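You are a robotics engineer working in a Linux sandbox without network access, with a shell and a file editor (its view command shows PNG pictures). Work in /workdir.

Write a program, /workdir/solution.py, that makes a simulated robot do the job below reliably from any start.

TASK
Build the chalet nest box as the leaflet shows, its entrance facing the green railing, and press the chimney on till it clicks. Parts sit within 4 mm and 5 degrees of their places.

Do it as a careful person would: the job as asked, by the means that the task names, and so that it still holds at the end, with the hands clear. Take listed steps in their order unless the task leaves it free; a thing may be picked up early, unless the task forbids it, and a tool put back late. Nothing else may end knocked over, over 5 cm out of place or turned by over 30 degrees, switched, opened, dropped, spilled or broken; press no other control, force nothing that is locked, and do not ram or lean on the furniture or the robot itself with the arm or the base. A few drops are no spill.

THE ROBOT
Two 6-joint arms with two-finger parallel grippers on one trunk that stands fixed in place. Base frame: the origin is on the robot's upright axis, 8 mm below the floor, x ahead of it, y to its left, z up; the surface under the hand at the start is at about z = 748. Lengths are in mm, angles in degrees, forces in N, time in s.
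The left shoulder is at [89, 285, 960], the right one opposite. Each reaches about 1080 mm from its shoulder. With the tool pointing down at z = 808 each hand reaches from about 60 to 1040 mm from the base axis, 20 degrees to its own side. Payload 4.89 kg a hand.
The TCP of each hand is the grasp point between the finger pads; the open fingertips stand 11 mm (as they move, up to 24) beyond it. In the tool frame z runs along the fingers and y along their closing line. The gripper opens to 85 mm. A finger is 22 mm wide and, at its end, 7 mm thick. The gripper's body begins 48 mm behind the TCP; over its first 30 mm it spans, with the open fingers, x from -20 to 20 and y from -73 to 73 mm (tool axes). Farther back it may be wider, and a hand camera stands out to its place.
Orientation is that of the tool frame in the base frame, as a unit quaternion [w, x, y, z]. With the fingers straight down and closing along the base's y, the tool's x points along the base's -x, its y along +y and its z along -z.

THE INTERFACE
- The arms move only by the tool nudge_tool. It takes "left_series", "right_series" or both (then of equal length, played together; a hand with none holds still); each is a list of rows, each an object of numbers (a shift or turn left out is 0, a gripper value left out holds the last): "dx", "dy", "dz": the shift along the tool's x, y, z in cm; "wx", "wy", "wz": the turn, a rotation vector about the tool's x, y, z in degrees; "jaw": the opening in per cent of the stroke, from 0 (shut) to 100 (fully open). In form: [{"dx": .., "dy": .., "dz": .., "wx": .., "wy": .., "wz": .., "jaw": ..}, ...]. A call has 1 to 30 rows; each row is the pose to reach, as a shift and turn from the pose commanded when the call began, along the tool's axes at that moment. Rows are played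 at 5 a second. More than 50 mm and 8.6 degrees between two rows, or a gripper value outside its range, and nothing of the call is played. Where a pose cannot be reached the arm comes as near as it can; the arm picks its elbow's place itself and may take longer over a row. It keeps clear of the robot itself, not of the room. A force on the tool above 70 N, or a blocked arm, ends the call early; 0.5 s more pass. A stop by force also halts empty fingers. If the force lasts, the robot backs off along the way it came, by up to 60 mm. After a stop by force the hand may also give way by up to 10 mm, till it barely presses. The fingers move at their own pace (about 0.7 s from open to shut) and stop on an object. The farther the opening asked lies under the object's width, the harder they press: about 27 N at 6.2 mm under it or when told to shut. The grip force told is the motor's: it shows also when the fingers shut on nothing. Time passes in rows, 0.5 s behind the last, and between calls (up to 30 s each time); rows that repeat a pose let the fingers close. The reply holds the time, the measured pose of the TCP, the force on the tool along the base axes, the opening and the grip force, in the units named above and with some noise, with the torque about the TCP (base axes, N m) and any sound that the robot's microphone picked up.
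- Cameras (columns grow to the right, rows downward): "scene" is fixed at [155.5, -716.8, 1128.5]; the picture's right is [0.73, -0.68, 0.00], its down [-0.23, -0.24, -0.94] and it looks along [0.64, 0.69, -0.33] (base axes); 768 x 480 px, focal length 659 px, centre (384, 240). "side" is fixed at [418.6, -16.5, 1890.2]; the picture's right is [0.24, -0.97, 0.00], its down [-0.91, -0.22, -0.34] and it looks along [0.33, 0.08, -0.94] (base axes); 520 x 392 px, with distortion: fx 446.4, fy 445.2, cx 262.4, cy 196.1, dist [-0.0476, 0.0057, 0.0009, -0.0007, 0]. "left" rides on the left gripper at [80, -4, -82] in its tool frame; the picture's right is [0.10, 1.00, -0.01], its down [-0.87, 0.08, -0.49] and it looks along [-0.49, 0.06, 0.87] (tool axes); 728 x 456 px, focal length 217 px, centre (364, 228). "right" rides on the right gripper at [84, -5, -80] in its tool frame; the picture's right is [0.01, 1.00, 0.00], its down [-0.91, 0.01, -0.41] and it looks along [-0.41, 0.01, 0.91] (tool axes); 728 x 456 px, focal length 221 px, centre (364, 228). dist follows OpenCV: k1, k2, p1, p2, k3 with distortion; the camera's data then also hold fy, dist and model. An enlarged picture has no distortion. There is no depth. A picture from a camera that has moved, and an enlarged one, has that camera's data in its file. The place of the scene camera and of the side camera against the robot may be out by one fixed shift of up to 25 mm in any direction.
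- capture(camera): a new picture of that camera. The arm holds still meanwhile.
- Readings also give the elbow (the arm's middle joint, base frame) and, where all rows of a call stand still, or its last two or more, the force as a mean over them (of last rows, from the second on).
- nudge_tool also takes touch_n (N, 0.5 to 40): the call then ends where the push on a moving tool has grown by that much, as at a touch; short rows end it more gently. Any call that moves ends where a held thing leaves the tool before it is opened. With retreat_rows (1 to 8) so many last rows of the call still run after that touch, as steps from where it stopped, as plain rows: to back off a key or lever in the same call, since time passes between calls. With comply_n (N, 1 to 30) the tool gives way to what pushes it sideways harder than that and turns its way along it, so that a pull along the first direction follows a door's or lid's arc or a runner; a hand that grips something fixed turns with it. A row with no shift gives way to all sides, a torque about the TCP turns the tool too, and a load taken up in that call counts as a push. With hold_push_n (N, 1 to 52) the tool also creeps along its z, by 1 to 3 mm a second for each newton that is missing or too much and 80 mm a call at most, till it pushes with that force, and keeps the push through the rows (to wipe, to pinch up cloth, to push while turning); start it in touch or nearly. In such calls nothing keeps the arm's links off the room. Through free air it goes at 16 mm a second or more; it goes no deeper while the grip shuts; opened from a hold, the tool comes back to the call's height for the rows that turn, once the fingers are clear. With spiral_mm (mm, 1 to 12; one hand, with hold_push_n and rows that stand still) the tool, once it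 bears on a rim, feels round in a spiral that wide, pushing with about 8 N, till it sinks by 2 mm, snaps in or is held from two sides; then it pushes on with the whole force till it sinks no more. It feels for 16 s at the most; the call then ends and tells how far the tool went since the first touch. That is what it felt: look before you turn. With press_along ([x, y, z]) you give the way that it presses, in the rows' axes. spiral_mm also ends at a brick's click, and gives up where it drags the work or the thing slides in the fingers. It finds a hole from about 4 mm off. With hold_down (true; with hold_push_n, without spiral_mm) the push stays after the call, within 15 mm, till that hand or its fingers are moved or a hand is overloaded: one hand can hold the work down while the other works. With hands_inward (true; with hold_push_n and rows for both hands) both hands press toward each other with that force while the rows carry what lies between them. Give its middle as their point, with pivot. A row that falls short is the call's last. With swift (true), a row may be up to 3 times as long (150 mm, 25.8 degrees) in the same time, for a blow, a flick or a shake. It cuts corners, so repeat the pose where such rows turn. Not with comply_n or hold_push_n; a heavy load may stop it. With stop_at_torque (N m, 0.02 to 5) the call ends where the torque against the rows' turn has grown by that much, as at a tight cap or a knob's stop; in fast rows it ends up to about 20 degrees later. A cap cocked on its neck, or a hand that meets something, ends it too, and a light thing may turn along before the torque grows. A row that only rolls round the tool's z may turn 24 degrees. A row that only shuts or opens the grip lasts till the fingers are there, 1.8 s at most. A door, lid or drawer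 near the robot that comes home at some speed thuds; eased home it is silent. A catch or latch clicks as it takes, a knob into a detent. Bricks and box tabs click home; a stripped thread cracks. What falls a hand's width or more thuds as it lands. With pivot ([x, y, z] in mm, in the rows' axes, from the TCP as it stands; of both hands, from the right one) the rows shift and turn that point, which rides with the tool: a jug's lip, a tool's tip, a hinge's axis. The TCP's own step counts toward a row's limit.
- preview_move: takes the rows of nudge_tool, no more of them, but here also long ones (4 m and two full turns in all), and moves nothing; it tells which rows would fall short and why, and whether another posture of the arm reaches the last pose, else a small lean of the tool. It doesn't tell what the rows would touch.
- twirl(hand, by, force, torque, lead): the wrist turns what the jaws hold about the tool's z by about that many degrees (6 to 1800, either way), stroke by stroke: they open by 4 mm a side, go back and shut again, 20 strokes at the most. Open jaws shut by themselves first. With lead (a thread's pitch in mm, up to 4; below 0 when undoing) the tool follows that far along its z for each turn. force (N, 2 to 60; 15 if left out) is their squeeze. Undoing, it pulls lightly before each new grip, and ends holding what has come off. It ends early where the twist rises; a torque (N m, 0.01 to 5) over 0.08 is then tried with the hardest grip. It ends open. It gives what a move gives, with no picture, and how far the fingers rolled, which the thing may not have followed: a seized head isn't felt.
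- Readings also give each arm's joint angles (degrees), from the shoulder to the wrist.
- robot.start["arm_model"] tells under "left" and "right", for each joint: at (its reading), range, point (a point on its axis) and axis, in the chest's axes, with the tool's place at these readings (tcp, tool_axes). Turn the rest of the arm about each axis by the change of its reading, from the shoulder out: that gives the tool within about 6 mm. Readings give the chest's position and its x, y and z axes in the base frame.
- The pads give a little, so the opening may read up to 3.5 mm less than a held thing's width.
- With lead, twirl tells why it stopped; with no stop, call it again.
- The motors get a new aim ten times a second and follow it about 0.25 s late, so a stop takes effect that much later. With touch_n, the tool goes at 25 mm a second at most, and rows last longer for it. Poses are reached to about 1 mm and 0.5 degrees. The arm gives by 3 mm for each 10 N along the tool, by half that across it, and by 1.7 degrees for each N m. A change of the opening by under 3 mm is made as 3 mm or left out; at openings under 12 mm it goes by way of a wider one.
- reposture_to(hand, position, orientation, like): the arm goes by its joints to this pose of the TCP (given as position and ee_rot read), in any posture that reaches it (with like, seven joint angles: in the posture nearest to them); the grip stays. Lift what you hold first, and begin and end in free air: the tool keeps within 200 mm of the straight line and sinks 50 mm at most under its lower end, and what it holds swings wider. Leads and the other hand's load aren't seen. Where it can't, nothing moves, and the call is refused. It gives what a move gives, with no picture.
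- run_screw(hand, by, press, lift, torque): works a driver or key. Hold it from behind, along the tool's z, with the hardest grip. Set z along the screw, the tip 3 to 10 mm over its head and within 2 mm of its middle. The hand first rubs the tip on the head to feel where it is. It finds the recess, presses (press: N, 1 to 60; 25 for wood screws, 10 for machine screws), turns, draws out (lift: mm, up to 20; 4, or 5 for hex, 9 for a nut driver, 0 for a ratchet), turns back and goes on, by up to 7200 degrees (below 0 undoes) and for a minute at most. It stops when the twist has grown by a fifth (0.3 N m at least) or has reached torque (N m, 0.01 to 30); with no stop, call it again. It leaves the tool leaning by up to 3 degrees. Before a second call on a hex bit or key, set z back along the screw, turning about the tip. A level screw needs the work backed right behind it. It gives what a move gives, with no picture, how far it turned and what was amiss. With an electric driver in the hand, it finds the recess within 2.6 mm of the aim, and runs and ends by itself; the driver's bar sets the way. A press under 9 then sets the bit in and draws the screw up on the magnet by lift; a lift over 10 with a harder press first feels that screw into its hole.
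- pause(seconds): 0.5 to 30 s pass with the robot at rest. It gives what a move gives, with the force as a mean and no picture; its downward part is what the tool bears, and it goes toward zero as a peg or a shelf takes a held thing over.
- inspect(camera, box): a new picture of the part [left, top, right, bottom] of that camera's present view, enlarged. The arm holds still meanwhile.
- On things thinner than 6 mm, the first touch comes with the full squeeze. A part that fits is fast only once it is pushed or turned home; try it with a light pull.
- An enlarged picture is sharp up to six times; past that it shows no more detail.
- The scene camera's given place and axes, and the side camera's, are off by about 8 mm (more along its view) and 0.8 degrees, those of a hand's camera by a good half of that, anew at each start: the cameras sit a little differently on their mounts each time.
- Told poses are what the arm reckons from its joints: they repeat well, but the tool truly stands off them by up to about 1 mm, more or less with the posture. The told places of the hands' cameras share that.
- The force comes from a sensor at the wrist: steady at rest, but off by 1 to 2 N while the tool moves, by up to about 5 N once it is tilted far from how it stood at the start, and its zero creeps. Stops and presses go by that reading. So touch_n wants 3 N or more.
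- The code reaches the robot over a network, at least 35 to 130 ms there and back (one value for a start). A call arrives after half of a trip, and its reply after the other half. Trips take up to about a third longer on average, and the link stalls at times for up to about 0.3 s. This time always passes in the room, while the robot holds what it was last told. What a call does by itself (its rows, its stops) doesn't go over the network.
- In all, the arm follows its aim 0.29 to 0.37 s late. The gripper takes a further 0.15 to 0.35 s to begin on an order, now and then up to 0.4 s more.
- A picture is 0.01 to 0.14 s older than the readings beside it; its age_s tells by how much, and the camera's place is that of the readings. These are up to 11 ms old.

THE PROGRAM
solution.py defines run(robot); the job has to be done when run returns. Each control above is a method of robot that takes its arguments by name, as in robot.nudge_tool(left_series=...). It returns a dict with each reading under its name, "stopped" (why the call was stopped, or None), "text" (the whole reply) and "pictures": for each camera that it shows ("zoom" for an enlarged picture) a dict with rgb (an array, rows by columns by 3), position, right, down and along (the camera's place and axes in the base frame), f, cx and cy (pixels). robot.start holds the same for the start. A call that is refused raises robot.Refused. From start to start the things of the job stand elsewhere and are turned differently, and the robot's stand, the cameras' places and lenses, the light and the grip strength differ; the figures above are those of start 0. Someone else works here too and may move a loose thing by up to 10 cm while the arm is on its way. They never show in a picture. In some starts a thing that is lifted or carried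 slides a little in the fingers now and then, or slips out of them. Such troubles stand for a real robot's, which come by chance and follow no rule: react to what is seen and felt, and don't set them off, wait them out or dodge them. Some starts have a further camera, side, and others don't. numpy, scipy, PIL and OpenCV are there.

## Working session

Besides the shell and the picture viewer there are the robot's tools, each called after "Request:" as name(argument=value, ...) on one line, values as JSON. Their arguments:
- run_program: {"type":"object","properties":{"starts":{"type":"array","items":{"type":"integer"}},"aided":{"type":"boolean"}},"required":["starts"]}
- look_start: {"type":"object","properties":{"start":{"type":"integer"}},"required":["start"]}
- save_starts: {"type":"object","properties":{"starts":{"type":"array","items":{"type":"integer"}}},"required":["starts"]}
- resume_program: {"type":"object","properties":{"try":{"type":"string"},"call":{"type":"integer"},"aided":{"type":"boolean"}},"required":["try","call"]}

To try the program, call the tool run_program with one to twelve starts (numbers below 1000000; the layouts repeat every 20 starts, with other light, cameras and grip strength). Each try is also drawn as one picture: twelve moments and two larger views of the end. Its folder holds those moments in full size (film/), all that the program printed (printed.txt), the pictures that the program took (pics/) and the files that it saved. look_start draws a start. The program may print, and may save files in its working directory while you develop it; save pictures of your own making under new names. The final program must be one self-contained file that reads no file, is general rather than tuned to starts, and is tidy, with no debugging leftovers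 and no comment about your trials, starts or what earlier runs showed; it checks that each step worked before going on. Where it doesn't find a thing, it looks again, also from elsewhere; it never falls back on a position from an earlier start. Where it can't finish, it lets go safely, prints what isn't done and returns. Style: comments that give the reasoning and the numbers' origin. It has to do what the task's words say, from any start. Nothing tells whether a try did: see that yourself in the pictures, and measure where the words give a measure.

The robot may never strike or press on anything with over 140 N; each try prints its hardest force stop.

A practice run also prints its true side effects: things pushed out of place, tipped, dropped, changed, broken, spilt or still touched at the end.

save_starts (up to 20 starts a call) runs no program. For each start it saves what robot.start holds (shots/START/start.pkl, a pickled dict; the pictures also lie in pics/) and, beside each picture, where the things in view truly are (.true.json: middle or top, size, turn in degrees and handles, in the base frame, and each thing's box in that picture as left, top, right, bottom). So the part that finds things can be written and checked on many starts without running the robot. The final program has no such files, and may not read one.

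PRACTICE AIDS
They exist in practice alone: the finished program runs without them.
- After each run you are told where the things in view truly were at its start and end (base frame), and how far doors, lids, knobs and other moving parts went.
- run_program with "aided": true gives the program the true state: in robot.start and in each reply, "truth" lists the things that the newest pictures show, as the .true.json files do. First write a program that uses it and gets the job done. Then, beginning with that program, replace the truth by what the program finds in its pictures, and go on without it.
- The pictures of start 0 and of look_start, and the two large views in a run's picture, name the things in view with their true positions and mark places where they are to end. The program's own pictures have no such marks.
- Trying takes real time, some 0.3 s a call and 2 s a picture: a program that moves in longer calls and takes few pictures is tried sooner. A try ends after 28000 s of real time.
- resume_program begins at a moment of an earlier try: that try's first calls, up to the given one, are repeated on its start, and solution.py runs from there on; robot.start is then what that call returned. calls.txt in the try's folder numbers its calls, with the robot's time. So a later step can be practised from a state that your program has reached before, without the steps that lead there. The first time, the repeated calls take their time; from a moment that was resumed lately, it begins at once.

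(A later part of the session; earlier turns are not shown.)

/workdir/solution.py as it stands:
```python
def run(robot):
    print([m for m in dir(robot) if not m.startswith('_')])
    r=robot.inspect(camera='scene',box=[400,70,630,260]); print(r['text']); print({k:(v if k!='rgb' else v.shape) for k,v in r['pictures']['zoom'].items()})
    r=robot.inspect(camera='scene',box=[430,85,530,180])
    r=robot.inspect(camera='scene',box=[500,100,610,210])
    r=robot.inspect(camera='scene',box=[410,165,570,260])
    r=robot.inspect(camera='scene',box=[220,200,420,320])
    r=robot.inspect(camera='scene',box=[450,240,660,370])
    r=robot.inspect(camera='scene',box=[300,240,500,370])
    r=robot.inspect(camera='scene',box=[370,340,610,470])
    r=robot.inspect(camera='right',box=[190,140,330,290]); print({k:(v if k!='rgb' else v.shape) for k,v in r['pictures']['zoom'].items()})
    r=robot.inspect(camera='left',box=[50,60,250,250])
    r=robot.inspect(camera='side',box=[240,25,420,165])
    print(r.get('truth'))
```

View /workdir/v/m_side0.jpg

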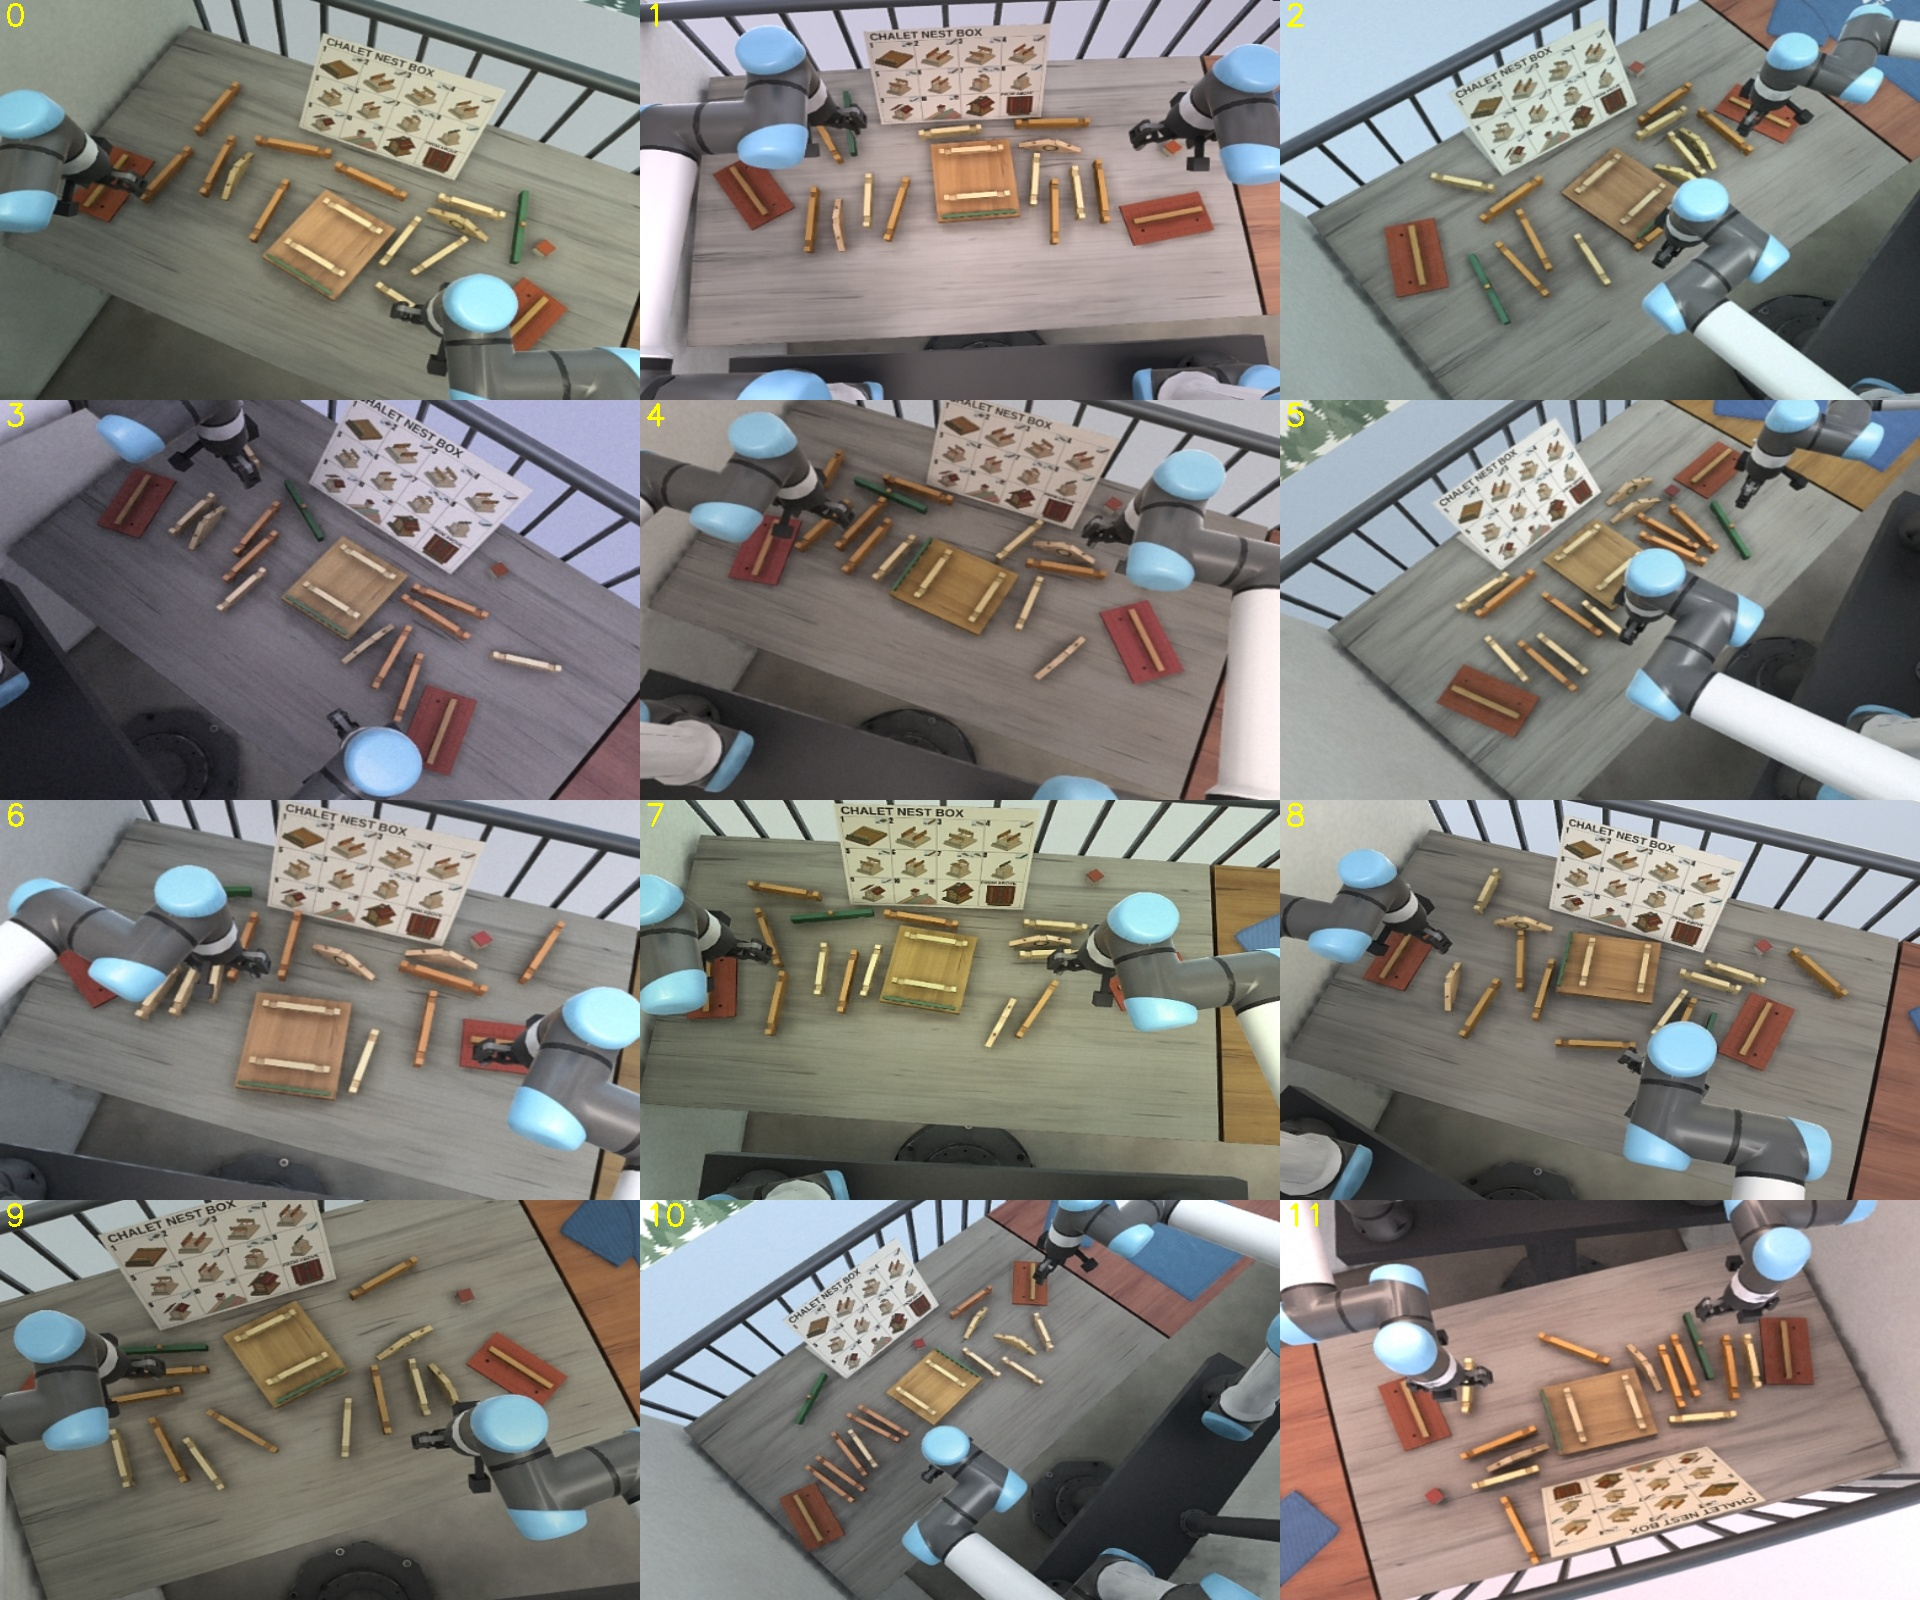

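View /workdir/v/m_scene0.jpg

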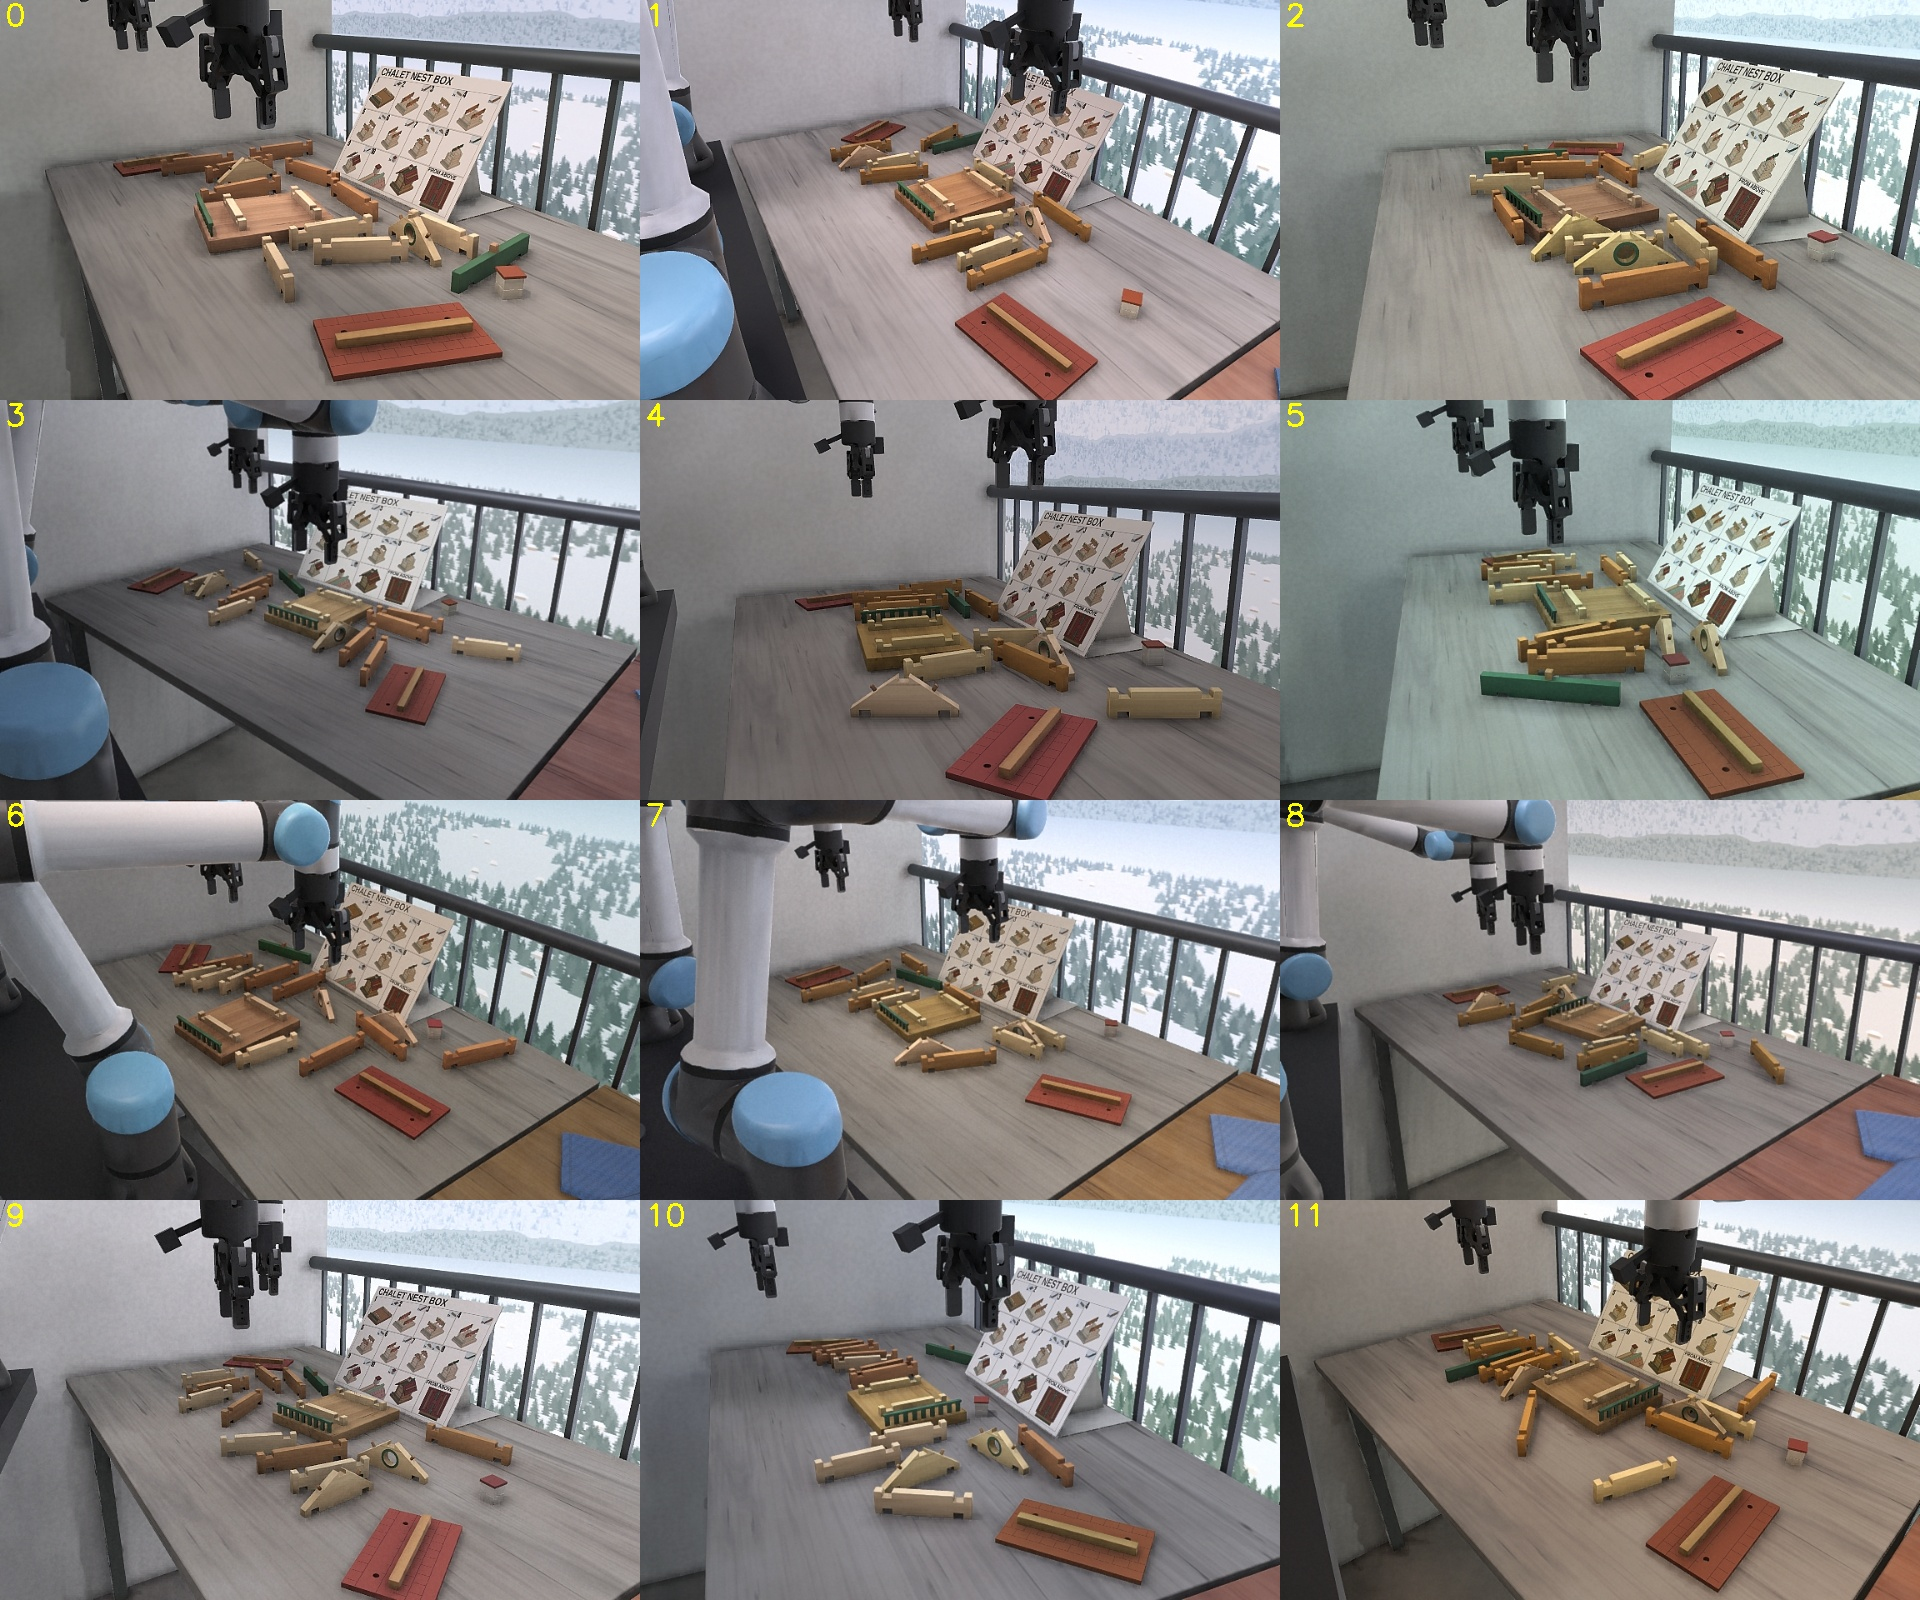

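```bash
cd /workdir; cat > dev/grid.py <<'E'
import sys,cv2,numpy as np
out=sys.argv[1]; n=int(sys.argv[2]); w=int(sys.argv[3]); fs=sys.argv[4:]
ims=[]
for f in fs:
    im=cv2.imread(f); im=cv2.resize(im,(w,int(w*0.626)),interpolation=cv2.INTER_AREA); cv2.putText(im,f.split('/')[-1][:-4],(3,14),0,.5,(0,255,255),1); ims.append(im)
while len(ims)%n: ims.append(ims[0]*0)
cv2.imwrite(out,np.vstack([np.hstack(ims[i:i+n]) for i in range(0,len(ims),n)]))
E
python3 dev/grid.py v/a.jpg 2 768 runs/002_start0/pics/00[1-8]_zoom.png
python3 - <<'E'
import json,glob
for s in range(20):
    T={}
    for f in glob.glob(f'/workdir/shots/{s}/pics/*.true.json'):
        for t in json.load(open(f))['things']:
            T[(t['name'],tuple(t['centre']))]=t
    sz={}
    for t in T.values(): sz.setdefault(t['name'],[]).append(t)
    print(s,len(T),' '.join(f"{k[:6]}{len(v)}:{[int(x) for x in v[0]['size']]}" for k,v in sorted(sz.items())), sz['nest box floor'][0]['centre'],sz['nest box floor'][0]['yaw'],sz['nest box floor'][0]['foot_top_z'])
E
```

```text
0 16 entran1:[147, 14, 59] long l6:[177, 14, 39] nest b1:[187, 226, 51] plain 1:[147, 14, 59] ridge 1:[196, 14, 44] roof b2:[114, 196, 22] short 4:[147, 14, 39] [713.0, 55.0, 773.0] -113.0 [748.0, 799.0]
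1 16 entran1:[149, 14, 60] long l6:[178, 14, 40] nest b1:[188, 228, 51] plain 1:[149, 14, 60] ridge 1:[198, 14, 45] roof b2:[115, 198, 22] short 4:[149, 14, 40] [614.0, 29.0, 759.0] -87.0 [733.0, 785.0]
2 16 entran1:[156, 15, 62] long l6:[187, 15, 42] nest b1:[197, 239, 54] plain 1:[156, 15, 62] ridge 1:[208, 15, 47] roof b2:[120, 208, 23] short 4:[156, 15, 42] [735.0, 60.0, 766.0] -94.0 [739.0, 793.0]
3 16 entran1:[141, 13, 57] long l6:[170, 13, 38] nest b1:[179, 217, 49] plain 1:[141, 13, 57] ridge 1:[189, 13, 42] roof b2:[109, 189, 21] short 4:[141, 13, 38] [745.0, 118.0, 772.0] -74.0 [747.0, 796.0]
4 16 entran1:[154, 14, 62] long l6:[185, 14, 41] nest b1:[195, 236, 53] plain 1:[154, 14, 62] ridge 1:[205, 14, 46] roof b2:[119, 205, 23] short 4:[154, 14, 41] [594.0, 20.0, 763.0] 170.0 [736.0, 789.0]
5 16 entran1:[162, 15, 65] long l6:[195, 15, 43] nest b1:[206, 249, 56] plain 1:[162, 15, 65] ridge 1:[217, 15, 49] roof b2:[126, 217, 24] short 4:[162, 15, 43] [768.0, 69.0, 764.0] -103.0 [736.0, 792.0]
6 16 entran1:[162, 15, 65] long l6:[194, 15, 43] nest b1:[205, 248, 56] plain 1:[162, 15, 65] ridge 1:[216, 15, 49] roof b2:[125, 216, 24] short 4:[162, 15, 43] [502.0, -48.0, 775.0] -89.0 [747.0, 803.0]
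7 16 entran1:[145, 14, 58] long l6:[174, 14, 39] nest b1:[184, 223, 50] plain 1:[145, 14, 58] ridge 1:[194, 14, 44] roof b2:[112, 194, 21] short 4:[145, 14, 39] [674.0, 128.0, 765.0] -98.0 [739.0, 790.0]
8 16 entran1:[146, 14, 58] long l6:[175, 14, 39] nest b1:[184, 223, 50] plain 1:[146, 14, 58] ridge 1:[194, 14, 44] roof b2:[113, 194, 21] short 4:[146, 14, 39] [817.0, 159.0, 774.0] -156.0 [748.0, 799.0]
9 16 entran1:[141, 13, 56] long l6:[169, 13, 38] nest b1:[178, 216, 49] plain 1:[141, 13, 56] ridge 1:[188, 13, 42] roof b2:[109, 188, 21] short 4:[141, 13, 38] [804.0, 100.0, 769.0] -65.0 [745.0, 793.0]
10 16 entran1:[144, 13, 58] long l6:[173, 13, 38] nest b1:[182, 221, 50] plain 1:[144, 13, 58] ridge 1:[192, 13, 43] roof b2:[111, 192, 21] short 4:[144, 13, 38] [747.0, 70.0, 766.0] -1.0 [741.0, 791.0]
11 16 entran1:[157, 15, 63] long l6:[188, 15, 42] nest b1:[199, 241, 54] plain 1:[157, 15, 63] ridge 1:[209, 15, 47] roof b2:[121, 209, 23] short 4:[157, 15, 42] [734.0, 41.0, 771.0] 7.0 [744.0, 798.0]
12 16 entran1:[149, 14, 60] long l6:[178, 14, 40] nest b1:[188, 228, 52] plain 1:[149, 14, 60] ridge 1:[198, 14, 45] roof b2:[115, 198, 22] short 4:[149, 14, 40] [617.0, 7.0, 760.0] -59.0 [734.0, 786.0]
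13 16 entran1:[149, 14, 60] long l6:[179, 14, 40] nest b1:[189, 229, 52] plain 1:[149, 14, 60] ridge 1:[199, 14, 45] roof b2:[115, 199, 22] short 4:[149, 14, 40] [615.0, 64.0, 760.0] -88.0 [734.0, 786.0]
14 16 entran1:[147, 14, 59] long l6:[176, 14, 39] nest b1:[186, 225, 51] plain 1:[147, 14, 59] ridge 1:[196, 14, 44] roof b2:[113, 196, 22] short 4:[147, 14, 39] [765.0, -1.0, 772.0] -172.0 [747.0, 798.0]
15 16 entran1:[150, 14, 60] long l6:[180, 14, 40] nest b1:[190, 230, 52] plain 1:[150, 14, 60] ridge 1:[200, 14, 45] roof b2:[116, 200, 22] short 4:[150, 14, 40] [750.0, 88.0, 768.0] -101.0 [742.0, 794.0]
16 16 entran1:[145, 14, 58] long l6:[174, 14, 39] nest b1:[184, 222, 50] plain 1:[145, 14, 58] ridge 1:[193, 14, 44] roof b2:[112, 193, 21] short 4:[145, 14, 39] [695.0, -21.0, 762.0] -103.0 [737.0, 787.0]
17 16 entran1:[143, 13, 57] long l6:[172, 13, 38] nest b1:[181, 220, 50] plain 1:[143, 13, 57] ridge 1:[191, 13, 43] roof b2:[111, 191, 21] short 4:[143, 13, 38] [762.0, 1.0, 756.0] -85.0 [731.0, 781.0]
18 16 entran1:[150, 14, 60] long l6:[180, 14, 40] nest b1:[190, 230, 52] plain 1:[150, 14, 60] ridge 1:[200, 14, 45] roof b2:[116, 200, 22] short 4:[150, 14, 40] [566.0, 119.0, 759.0] -167.0 [733.0, 785.0]
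19 16 entran1:[157, 15, 63] long l6:[189, 15, 42] nest b1:[199, 241, 54] plain 1:[157, 15, 63] ridge 1:[210, 15, 47] roof b2:[122, 210, 23] short 4:[157, 15, 42] [620.0, -85.0, 769.0] -179.0 [742.0, 796.0]
```

View /workdir/v/a.jpg

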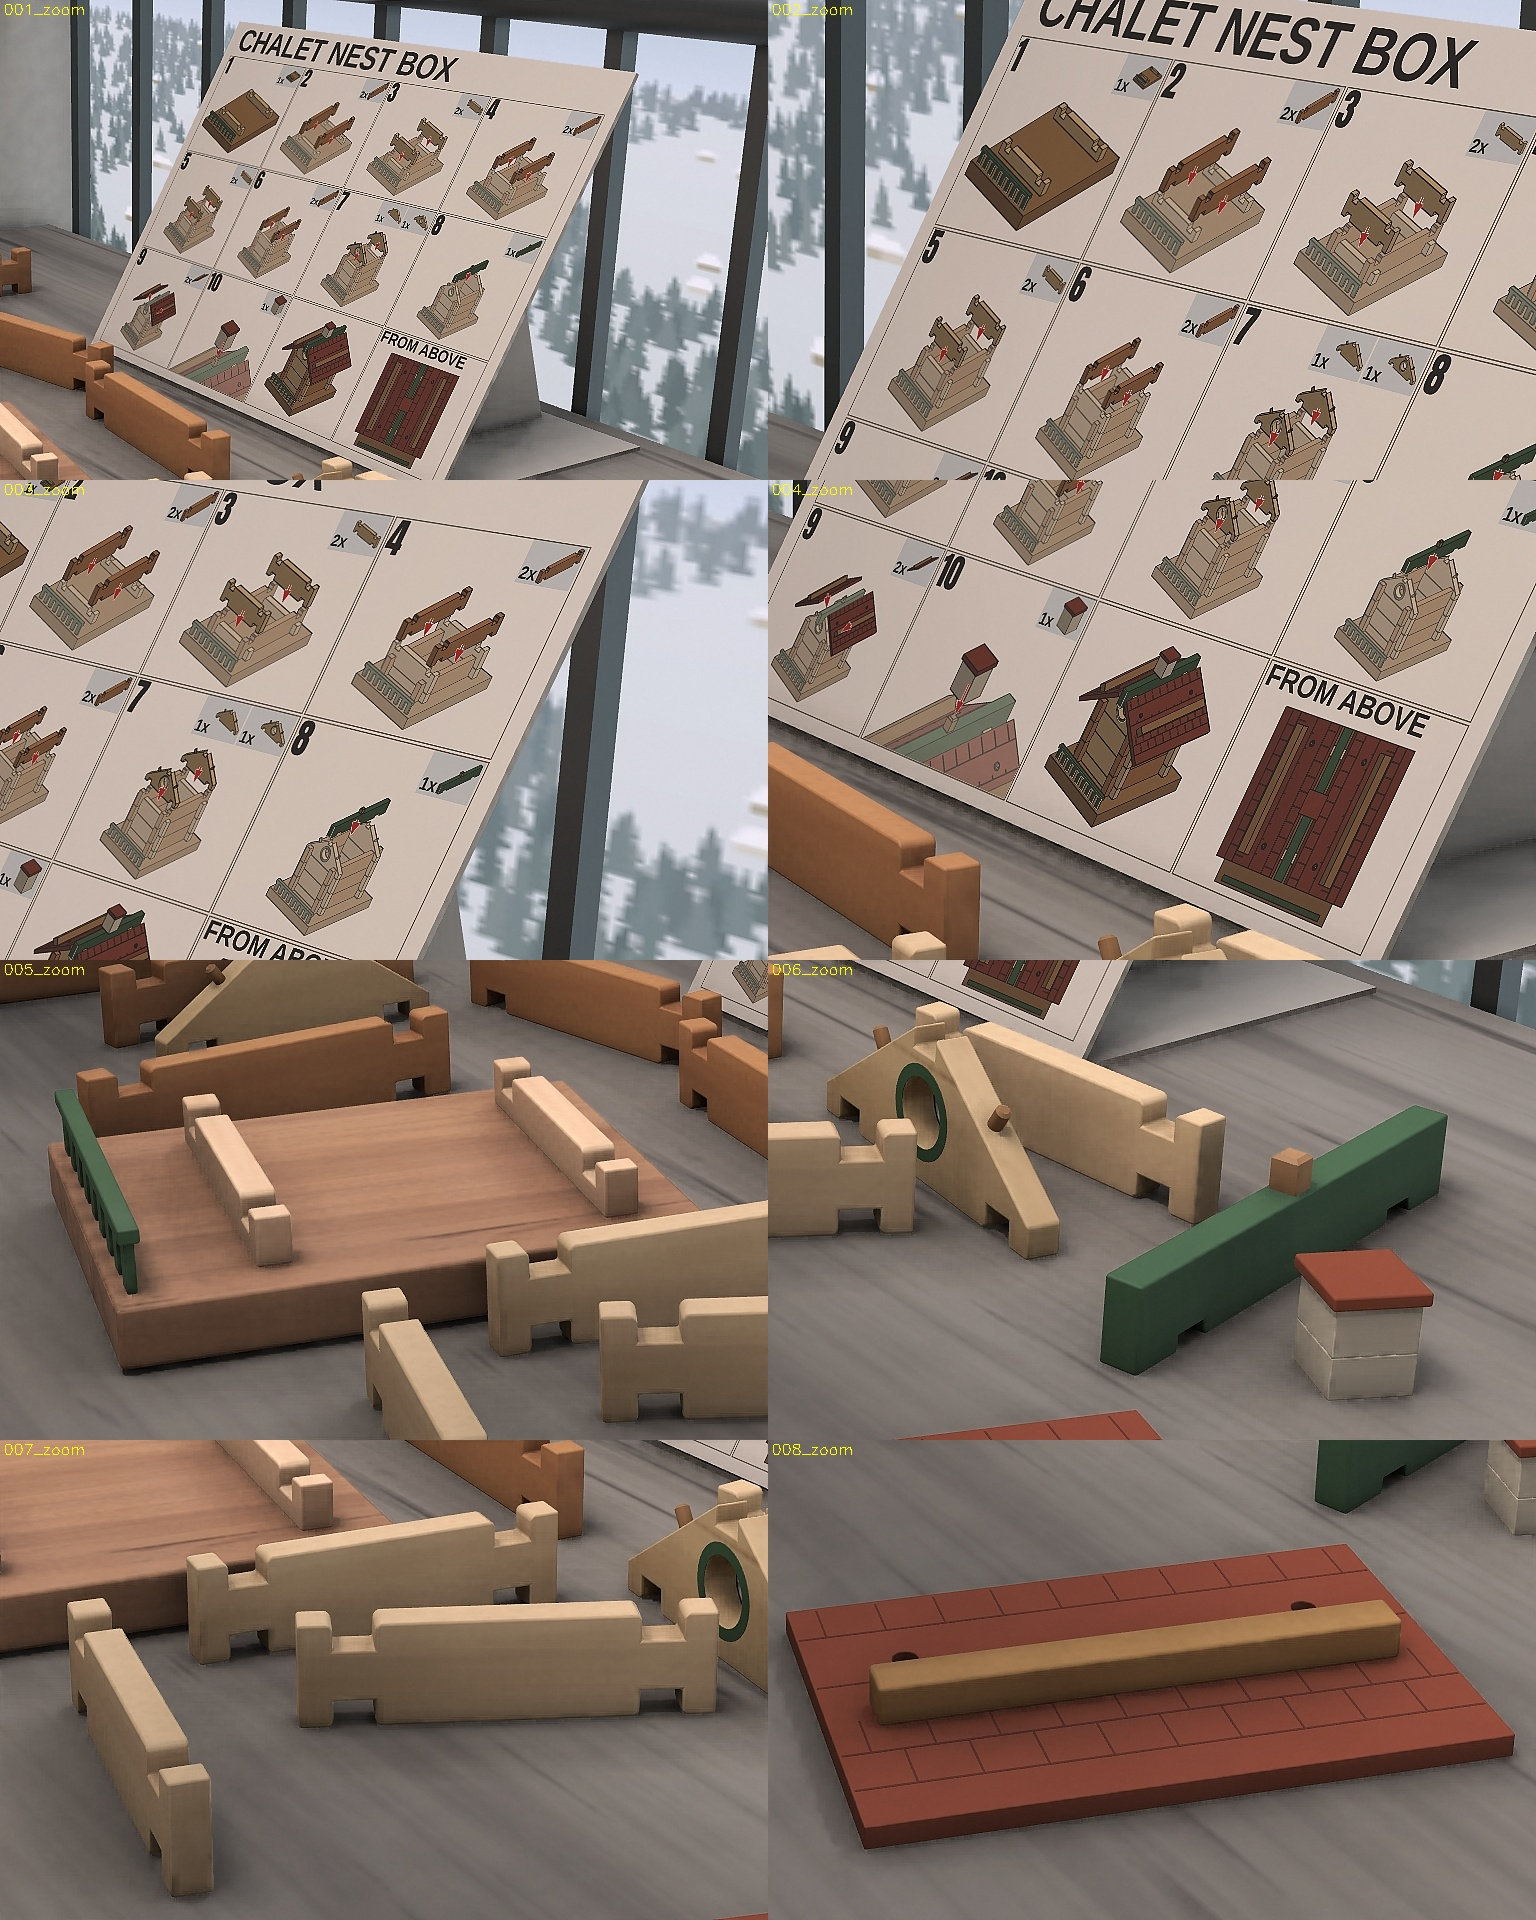

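```bash
cd /workdir; cat > dev/mini.py <<'E'
import time, numpy as np
from scipy.spatial.transform import Rotation as Rot
def rz(a): return Rot.from_euler('z',a,degrees=True).as_matrix()
def rx(a): return Rot.from_euler('x',a,degrees=True).as_matrix()
def ry(a): return Rot.from_euler('y',a,degrees=True).as_matrix()
def down(yaw): return rz(yaw)@np.diag([1.,-1,-1])   # tool x points along yaw
class B:
    def __init__(s,robot): s.r=robot; s.last=robot.start
    def pose(s,h):
        q=s.last[h+'_ee_rot']; return np.array(s.last[h+'_position'],float),Rot.from_quat(list(q[1:])+[q[0]]).as_matrix()
    def rows(s,h,p,R,jaw=None,step=45,ang=8,hold=0):
        p0,R0=s.pose(h); d=R0.T@(np.array(p)-p0); w=Rot.from_matrix(R0.T@R).as_rotvec(degrees=True)
        n=max(1,int(np.ceil(max(np.linalg.norm(d)/step,np.linalg.norm(w)/ang))))
        rows=[]
        for i in list(range(1,n+1))+[n]*hold:
            r=dict(zip(['dx','dy','dz','wx','wy','wz'],map(float,np.r_[d/10,w]*i/n)))
            if jaw is not None: r['jaw']=jaw/0.85
            rows.append(r)
        return rows
    def go(s,h,p,R,jaw=None,step=45,ang=8,hold=0,**k):
        while True:
            rows=s.rows(h,p,R,jaw,step,ang,hold); t=time.time(); t0=s.last['t']
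            s.last=s.r.nudge_tool(**{h+'_series':rows[:30]},**k)
            p1,R1=s.pose(h)
            print(h,len(rows),'real %.1f sim %.1f'%(time.time()-t,s.last['t']-t0),'err',(p1-p).round(2),Rot.from_matrix(R1@R.T).as_rotvec(degrees=True).round(2),s.last['stopped'],s.last[h+'_force'],s.last[h+'_finger_gap'],s.last[h+'_grasp_force'])
            if len(rows)<=30 or s.last['stopped']: return s.last
    def zoom(s,cam,pic,X,k):
        d=np.array(X)-pic['position']; z=d@pic['along']; u=pic['cx']+pic['f']*(d@pic['right'])/z; v=pic['cy']+pic['f']*(d@pic['down'])/z
        H,W=pic['rgb'].shape[:2]; w=W/k/2; h=H/k/2; u=np.clip(u,w,W-w); v=np.clip(v,h,H-h)
        return s.r.inspect(camera=cam,box=[int(u-w),int(v-h),int(u+w),int(v+h)])
    def cap(s,cam):
        t=time.time(); r=s.r.capture(camera=cam); print('cap %.1f'%(time.time()-t),list(r.keys()) if not hasattr(s,'c') else ''); s.c=1; return r['pictures'][cam]
E
cat dev/mini.py > solution.py; cat >> solution.py <<'E'
def run(robot):
    b=B(robot)
    def look(h,X,yaw,tilt,dist,k,roll=0):
        R=down(yaw)@ry(tilt)@rx(roll)
        X=np.array(X,float); c=X-R[:,2]*dist; p=c-R@np.array([82,-4,-81.])
        b.go(h,p,R,hold=1); pic=b.cap(h); b.zoom(h,pic,X,k)
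    print(robot.preview_move(right_series=[dict(dx=-20),dict(dx=-80)])['text'])
    F=[713,55,775]
    for yaw,tilt,roll in [(157,0,0),(157,-35,0),(247,0,0),(247,-35,0),(67,0,0),(200,-30,0)]:
        look('right',F,yaw,tilt,330,2.2,roll)
    print(b.last['text']); print(b.last.keys(), b.last['pictures'].keys())
    G=[826,-201,777]
    for yaw,tilt in [(159,-50),(159,0),(249,0),(220,-40)]:
        look('right',G,yaw,tilt,250,4)
    look('right',[849,-332,770],270,-55,270,3.5)
    look('right',[849,-332,770],270,0,250,3.5)
    look('right',[609,-357,760],239,0,250,2.2)
    look('right',[609,-357,760],149,0,250,3.3)
    look('right',[609,-357,760],239,-50,280,3.5)
    # grasp a short log
    R=down(245)
    b.go('right',[600,-129,860],R,jaw=34,hold=1); b.cap('right')
    b.go('right',[600,-129,789],R,step=15,hold=1); b.cap('right')
    b.go('right',[600,-129,789],R,jaw=0); print(b.last['text']); b.cap('right')
    b.go('right',[600,-129,900],R,step=20); b.cap('right')
    b.zoom('scene',robot.start['pictures']['scene'],[600,-129,950],2)
E
```

```text
(no output)
```

Request:
run_program(starts=[0])

```text
start 0: the program ran to its end; ended at 55 s after 55 calls; force stops 0; side effects: nb short1 is still touched; picture: runs/003_start0/film.png
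truly, at the start (base frame, mm): nest box floor middle [713.0, 55.0, 773.0], turned -113.0 degrees; long log middle [769.0, 200.0, 767.0], turned -10.0 degrees; long log middle [898.0, 6.0, 767.0], turned -108.0 degrees; short log middle [749.0, -88.0, 767.0], turned -21.0 degrees; short log middle [600.0, -129.0, 767.0], turned -115.0 degrees; long log middle [958.0, 197.0, 767.0], turned -91.0 degrees; long log middle [815.0, 452.0, 767.0], turned 162.0 degrees; short log middle [730.0, -174.0, 767.0], turned -39.0 degrees; short log middle [877.0, -219.0, 767.0], turned -99.0 degrees; long log middle [866.0, 347.0, 767.0], turned -5.0 degrees; long log middle [1037.0, 402.0, 767.0], turned 165.0 degrees; entrance gable middle [826.0, -201.0, 777.0], turned -111.0 degrees; plain gable middle [852.0, 299.0, 777.0], turned -8.0 degrees; ridge beam middle [849.0, -332.0, 770.0], turned 0.0 degrees; roof board middle [768.0, 576.0, 759.0], turned 78.0 degrees; roof board middle [609.0, -357.0, 759.0], turned -121.0 degrees
truly, at the end (base frame, mm): nest box floor middle [713.0, 55.0, 773.0], turned -113.0 degrees; long log middle [769.0, 200.0, 767.0], turned -10.0 degrees; long log middle [898.0, 6.0, 767.0], turned -108.0 degrees; short log middle [749.0, -88.0, 767.0], turned -21.0 degrees; short log middle [600.0, -128.0, 879.0], turned -115.0 degrees; long log middle [958.0, 197.0, 767.0], turned -91.0 degrees; long log middle [815.0, 452.0, 767.0], turned 162.0 degrees; short log middle [730.0, -174.0, 767.0], turned -39.0 degrees; short log middle [877.0, -219.0, 767.0], turned -99.0 degrees; long log middle [866.0, 347.0, 767.0], turned -5.0 degrees; long log middle [1037.0, 402.0, 767.0], turned 165.0 degrees; entrance gable middle [826.0, -201.0, 777.0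], turned -111.0 degrees; plain gable middle [852.0, 299.0, 777.0], turned -8.0 degrees; ridge beam middle [849.0, -332.0, 770.0], turned 0.0 degrees; roof board middle [768.0, 576.0, 759.0], turned 78.0 degrees; roof board middle [609.0, -357.0, 759.0], turned -121.0 degrees
t', 'left_force', 'left_moment', 'left_finger_gap', 'left_grasp_force', 'left_joint angles', 'left_elbow', 'right_position', 'right_ee_rot', 'right_force', 'right_moment', 'right_finger_gap', 'right_grasp_force', 'right_joint angles', 'right_elbow', "right joints allow a turn about the tool's z of", 'chest position', 'chest axes', 'pictures']) dict_keys([])
right 7 real 1.3 sim 2.3 err [-0.88 -0.04 -0.45] [0.25 0.26 0.11] None [-2.0, -0.4, 1.6] 85.2 0.1
cap 0.6 
right 8 real 1.5 sim 2.6 err [0.01 0.25 0.5 ] [-0.29 -0.3  -0.2 ] None [-0.3, -0.3, 0.3] 85.2 0.1
cap 0.5 
right 13 real 2.1 sim 3.5 err [ 0.25  0.31 -0.2 ] [0.09 0.06 0.22] None [-0.4, -0.1, 0.6] 85.2 0.0
cap 0.6 
right 8 real 1.6 sim 2.5 err [-0.13 -0.31  0.53] [-0.21  0.01 -0.14] None [0.0, 1.1, 0.4] 85.2 0.0
cap 0.5 
right 8 real 1.4 sim 2.5 err [ 0.   -0.11 -0.78] [ 0.09  0.22 -0.07] None [1.3, 2.2, -0.4] 85.2 0.0
cap 0.9 
right 8 real 1.5 sim 2.6 err [-0.5 -0.2  0.9] [ 0.24 -0.24  0.16] None [0.1, -0.6, 0.3] 85.2 0.2
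cap 0.6 
right 6 real 1.2 sim 2.1 err [-0.1   0.15 -0.1 ] [ 0.06 -0.1  -0.08] None [-0.2, -0.4, 0.7] 85.2 0.1
cap 0.5 
right 13 real 2.1 sim 3.5 err [ 0.55 -0.3   0.5 ] [-0.35  0.45  0.15] None [-0.6, 0.2, 0.2] 85.2 0.1
cap 0.7 
right 14 real 2.3 sim 3.8 err [-0.3   0.53 -0.23] [ 0.14 -0.35 -0.2 ] None [0.8, 1.1, -0.2] 85.2 0.1
cap 0.5 
right 9 real 1.7 sim 2.7 err [-0.9  0.6 -0.8] [-0.22  0.13 -0.  ] None [-0.4, 0.2, 0.6] 34.5 0.1
cap 0.6 
right 6 real 1.3 sim 2.0 err [0.1 0.  0.5] [ 0.12 -0.19 -0.  ] None [-0.5, 0.0, 0.4] 34.5 0.0
cap 0.5 
right 1 real 1.4 sim 1.7 err [ 0.   0.  -0.5] [ 0.12 -0.19 -0.  ] None [-0.1, 0.1, 0.7] 13.5 27.4
t: 52.7
left_position: [666.5, 415.1, 1057.5]
left_ee_rot: [0.0, 0.0, 1.0, 0.0]
left_force: [-0.7, -0.1, 0.2]
left_moment: [0.0, -0.09, -0.01]
left_finger_gap: 85.2
left_grasp_force: 0.0
left_joint angles: [-12.3, 14.4, 0.0, 86.1, 100.6, 90.0, -12.3]
left_elbow: [164.8, 435.9, 1371.9]
right_position: [600.0, -129.0, 788.5]
right_ee_rot: [0.002, -0.537, 0.843, 0.0]
right_force: [-0.1, 0.1, 0.7]
right_moment: [-0.03, -0.07, 0.05]
right_finger_gap: 13.5
right_grasp_force: 27.4
right_joint angles: [15.7, 32.8, 0.0, 104.2, 137.2, 89.9, -49.3]
right_elbow: [280.0, -351.1, 1317.0]
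right joints allow a turn about the tool's z of: [220.0, -120.0]
chest position: [-0.0, 0.2, 960.1]
chest axes: [[1.0, 0.0, 0.0], [0.0, 1.0, 0.0], [0.0, 0.0, 1.0]]
cap 0.6 
right 6 real 2.3 sim 2.1 err [0.2 0.2 0.4] [ 0.11  0.47 -0.  ] None [0.0, -0.1, 0.0] 13.5 26.5
cap 0.7
```

```bash
cd /workdir; cat runs/003*/printed.txt | cut -c1-400; ls runs/003*/pics | grep png | tr '\n' ' '
```

```text
right hand would fall short: row 2 (row 2: joint 3 at its end (1 is at the shoulder); short by 442.0 mm and 0.0 degrees; no clear posture reaches the last pose from here)
right 8 real 1.6 sim 2.6 err [ 0.26  0.56 -0.4 ] [-0.22  0.05  0.04] None [-0.4, -0.2, 0.6] 85.2 0.0
cap 0.5 ['stopped', 'text', 'taken', 'pictures']
right 6 real 1.3 sim 2.1 err [ 0.07 -0.54  0.8 ] [ 0.27 -0.08  0.23] None [-1.2, -0.9, 1.2] 85.2 0.0
cap 0.6 
right 13 real 2.1 sim 3.3 err [-3.96 -1.64 -0.6 ] [ 0.54 -1.02 -2.42] None [-0.1, -0.3, 0.7] 85.2 0.1
cap 0.7 
right 6 real 1.4 sim 2.6 err [ 0.04 -0.33  0.3 ] [-0.2  -0.26 -0.19] None [0.4, 1.0, 0.3] 85.2 0.0
cap 0.5 
right 24 real 3.5 sim 5.8 err [0.16 0.14 0.2 ] [-0.29  0.22 -0.1 ] None [-0.7, -0.3, 0.1] 85.2 0.1
cap 0.6 
right 18 real 2.7 sim 4.5 err [ 0.33 -0.27  0.36] [ 0.35 -0.07  0.12] None [-0.7, 0.1, 0.4] 85.2 0.0
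cap 0.5 
t: 20.9
left_position: [666.8, 414.9, 1057.2]
left_ee_rot: [0.0, 0.0, 1.0, 0.0]
left_force: [-0.4, 0.0, 0.2]
left_moment: [0.02, -0.05, 0.01]
left_finger_gap: 85.2
left_grasp_force: 0.0
left_joint angles: [-12.3, 14.5, 0.0, 86.1, 100.6, 90.0, -12.3]
left_elbow: [165.1, 435.9, 1371.1]
right_position: [661.7, 40.2, 1032.0]
right_ee_rot: [0.256, -0.168, 0.951, 0.048]
right_force: [-0.7, 0.1, 0.4]
right_moment: [0.0, -0.07, 0.02]
right_finger_gap: 85.2
right_grasp_force: 0.0
right_joint angles: [28.5, 25.1, 0.0, 87.9, 143.0, 93.9, 7.4]
right_elbow: [215.0, -328.1, 1345.0]
right joints allow a turn about the tool's z of: [160.0, -180.0]
chest position: [-0.0, 0.2, 960.1]
chest axes: [[1.0, 0.0, 0.0], [0.0, 1.0, 0.0], [0.0, 0.0, 1.0]]
dict_keys(['stopped', 'text', 't', 'left_position', 'left_ee_rot', 'left_force', 'left_moment', 'left_finger_gap', 'left_grasp_force', 'left_joint angles', 'left_elbow', 'right_position', 'right_ee_rot', 'right_force', 'right_moment', 'right_finger_gap', 'right_grasp_force', 'right_joint angles', 'right_elbow', "right joints allow a turn about the tool's z of", 'chest position', 'chest axes', 'pic
right 7 real 1.3 sim 2.3 err [-0.88 -0.04 -0.45] [0.25 0.26 0.11] None [-2.0, -0.4, 1.6] 85.2 0.1
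cap 0.6 
right 8 real 1.5 sim 2.6 err [0.01 0.25 0.5 ] [-0.29 -0.3  -0.2 ] None [-0.3, -0.3, 0.3] 85.2 0.1
cap 0.5 
right 13 real 2.1 sim 3.5 err [ 0.25  0.31 -0.2 ] [0.09 0.06 0.22] None [-0.4, -0.1, 0.6] 85.2 0.0
cap 0.6 
right 8 real 1.6 sim 2.5 err [-0.13 -0.31  0.53] [-0.21  0.01 -0.14] None [0.0, 1.1, 0.4] 85.2 0.0
cap 0.5 
right 8 real 1.4 sim 2.5 err [ 0.   -0.11 -0.78] [ 0.09  0.22 -0.07] None [1.3, 2.2, -0.4] 85.2 0.0
cap 0.9 
right 8 real 1.5 sim 2.6 err [-0.5 -0.2  0.9] [ 0.24 -0.24  0.16] None [0.1, -0.6, 0.3] 85.2 0.2
cap 0.6 
right 6 real 1.2 sim 2.1 err [-0.1   0.15 -0.1 ] [ 0.06 -0.1  -0.08] None [-0.2, -0.4, 0.7] 85.2 0.1
cap 0.5 
right 13 real 2.1 sim 3.5 err [ 0.55 -0.3   0.5 ] [-0.35  0.45  0.15] None [-0.6, 0.2, 0.2] 85.2 0.1
cap 0.7 
right 14 real 2.3 sim 3.8 err [-0.3   0.53 -0.23] [ 0.14 -0.35 -0.2 ] None [0.8, 1.1, -0.2] 85.2 0.1
cap 0.5 
right 9 real 1.7 sim 2.7 err [-0.9  0.6 -0.8] [-0.22  0.13 -0.  ] None [-0.4, 0.2, 0.6] 34.5 0.1
cap 0.6 
right 6 real 1.3 sim 2.0 err [0.1 0.  0.5] [ 0.12 -0.19 -0.  ] None [-0.5, 0.0, 0.4] 34.5 0.0
cap 0.5 
right 1 real 1.4 sim 1.7 err [ 0.   0.  -0.5] [ 0.12 -0.19 -0.  ] None [-0.1, 0.1, 0.7] 13.5 27.4
t: 52.7
left_position: [666.5, 415.1, 1057.5]
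left_ee_rot: [0.0, 0.0, 1.0, 0.0]
left_force: [-0.7, -0.1, 0.2]
left_moment: [0.0, -0.09, -0.01]
left_finger_gap: 85.2
left_grasp_force: 0.0
left_joint angles: [-12.3, 14.4, 0.0, 86.1, 100.6, 90.0, -12.3]
left_elbow: [164.8, 435.9, 1371.9]
right_position: [600.0, -129.0, 788.5]
right_ee_rot: [0.002, -0.537, 0.843, 0.0]
right_force: [-0.1, 0.1, 0.7]
right_moment: [-0.03, -0.07, 0.05]
right_finger_gap: 13.5
right_grasp_force: 27.4
right_joint angles: [15.7, 32.8, 0.0, 104.2, 137.2, 89.9, -49.3]
right_elbow: [280.0, -351.1, 1317.0]
right joints allow a turn about the tool's z of: [220.0, -120.0]
chest position: [-0.0, 0.2, 960.1]
chest axes: [[1.0, 0.0, 0.0], [0.0, 1.0, 0.0], [0.0, 0.0, 1.0]]
cap 0.6 
right 6 real 2.3 sim 2.1 err [0.2 0.2 0.4] [ 0.11  0.47 -0.  ] None [0.0, -0.1, 0.0] 13.5 26.5
cap 0.7 
000_left.png 000_right.png 000_scene.png 000_side.png 003_right.png 004_zoom.png 006_right.png 007_zoom.png 010_right.png 011_zoom.png 013_right.png 014_zoom.png 017_right.png 018_zoom.png 020_right.png 021_zoom.png 024_right.png 025_zoom.png 027_right.png 028_zoom.png 031_right.png 032_zoom.png 034_right.png 035_zoom.png 038_right.png 039_zoom.png 041_right.png 042_zoom.png 044_right.png 045_zoom.png 048_right.png 049_zoom.png 051_right.png 052_zoom.png 055_right.png 057_right.png 059_right.png 062_right.png 063_zoom.png 
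```

```bash
cd /workdir; P=runs/003_start0/pics; python3 dev/grid.py v/a.jpg 3 640 $P/{004,007,014,025,028,035,039,042,045,049,052,063}_zoom.png $P/{055,059,062}_right.png
```

```text
(no output)
```

View /workdir/v/a.jpg

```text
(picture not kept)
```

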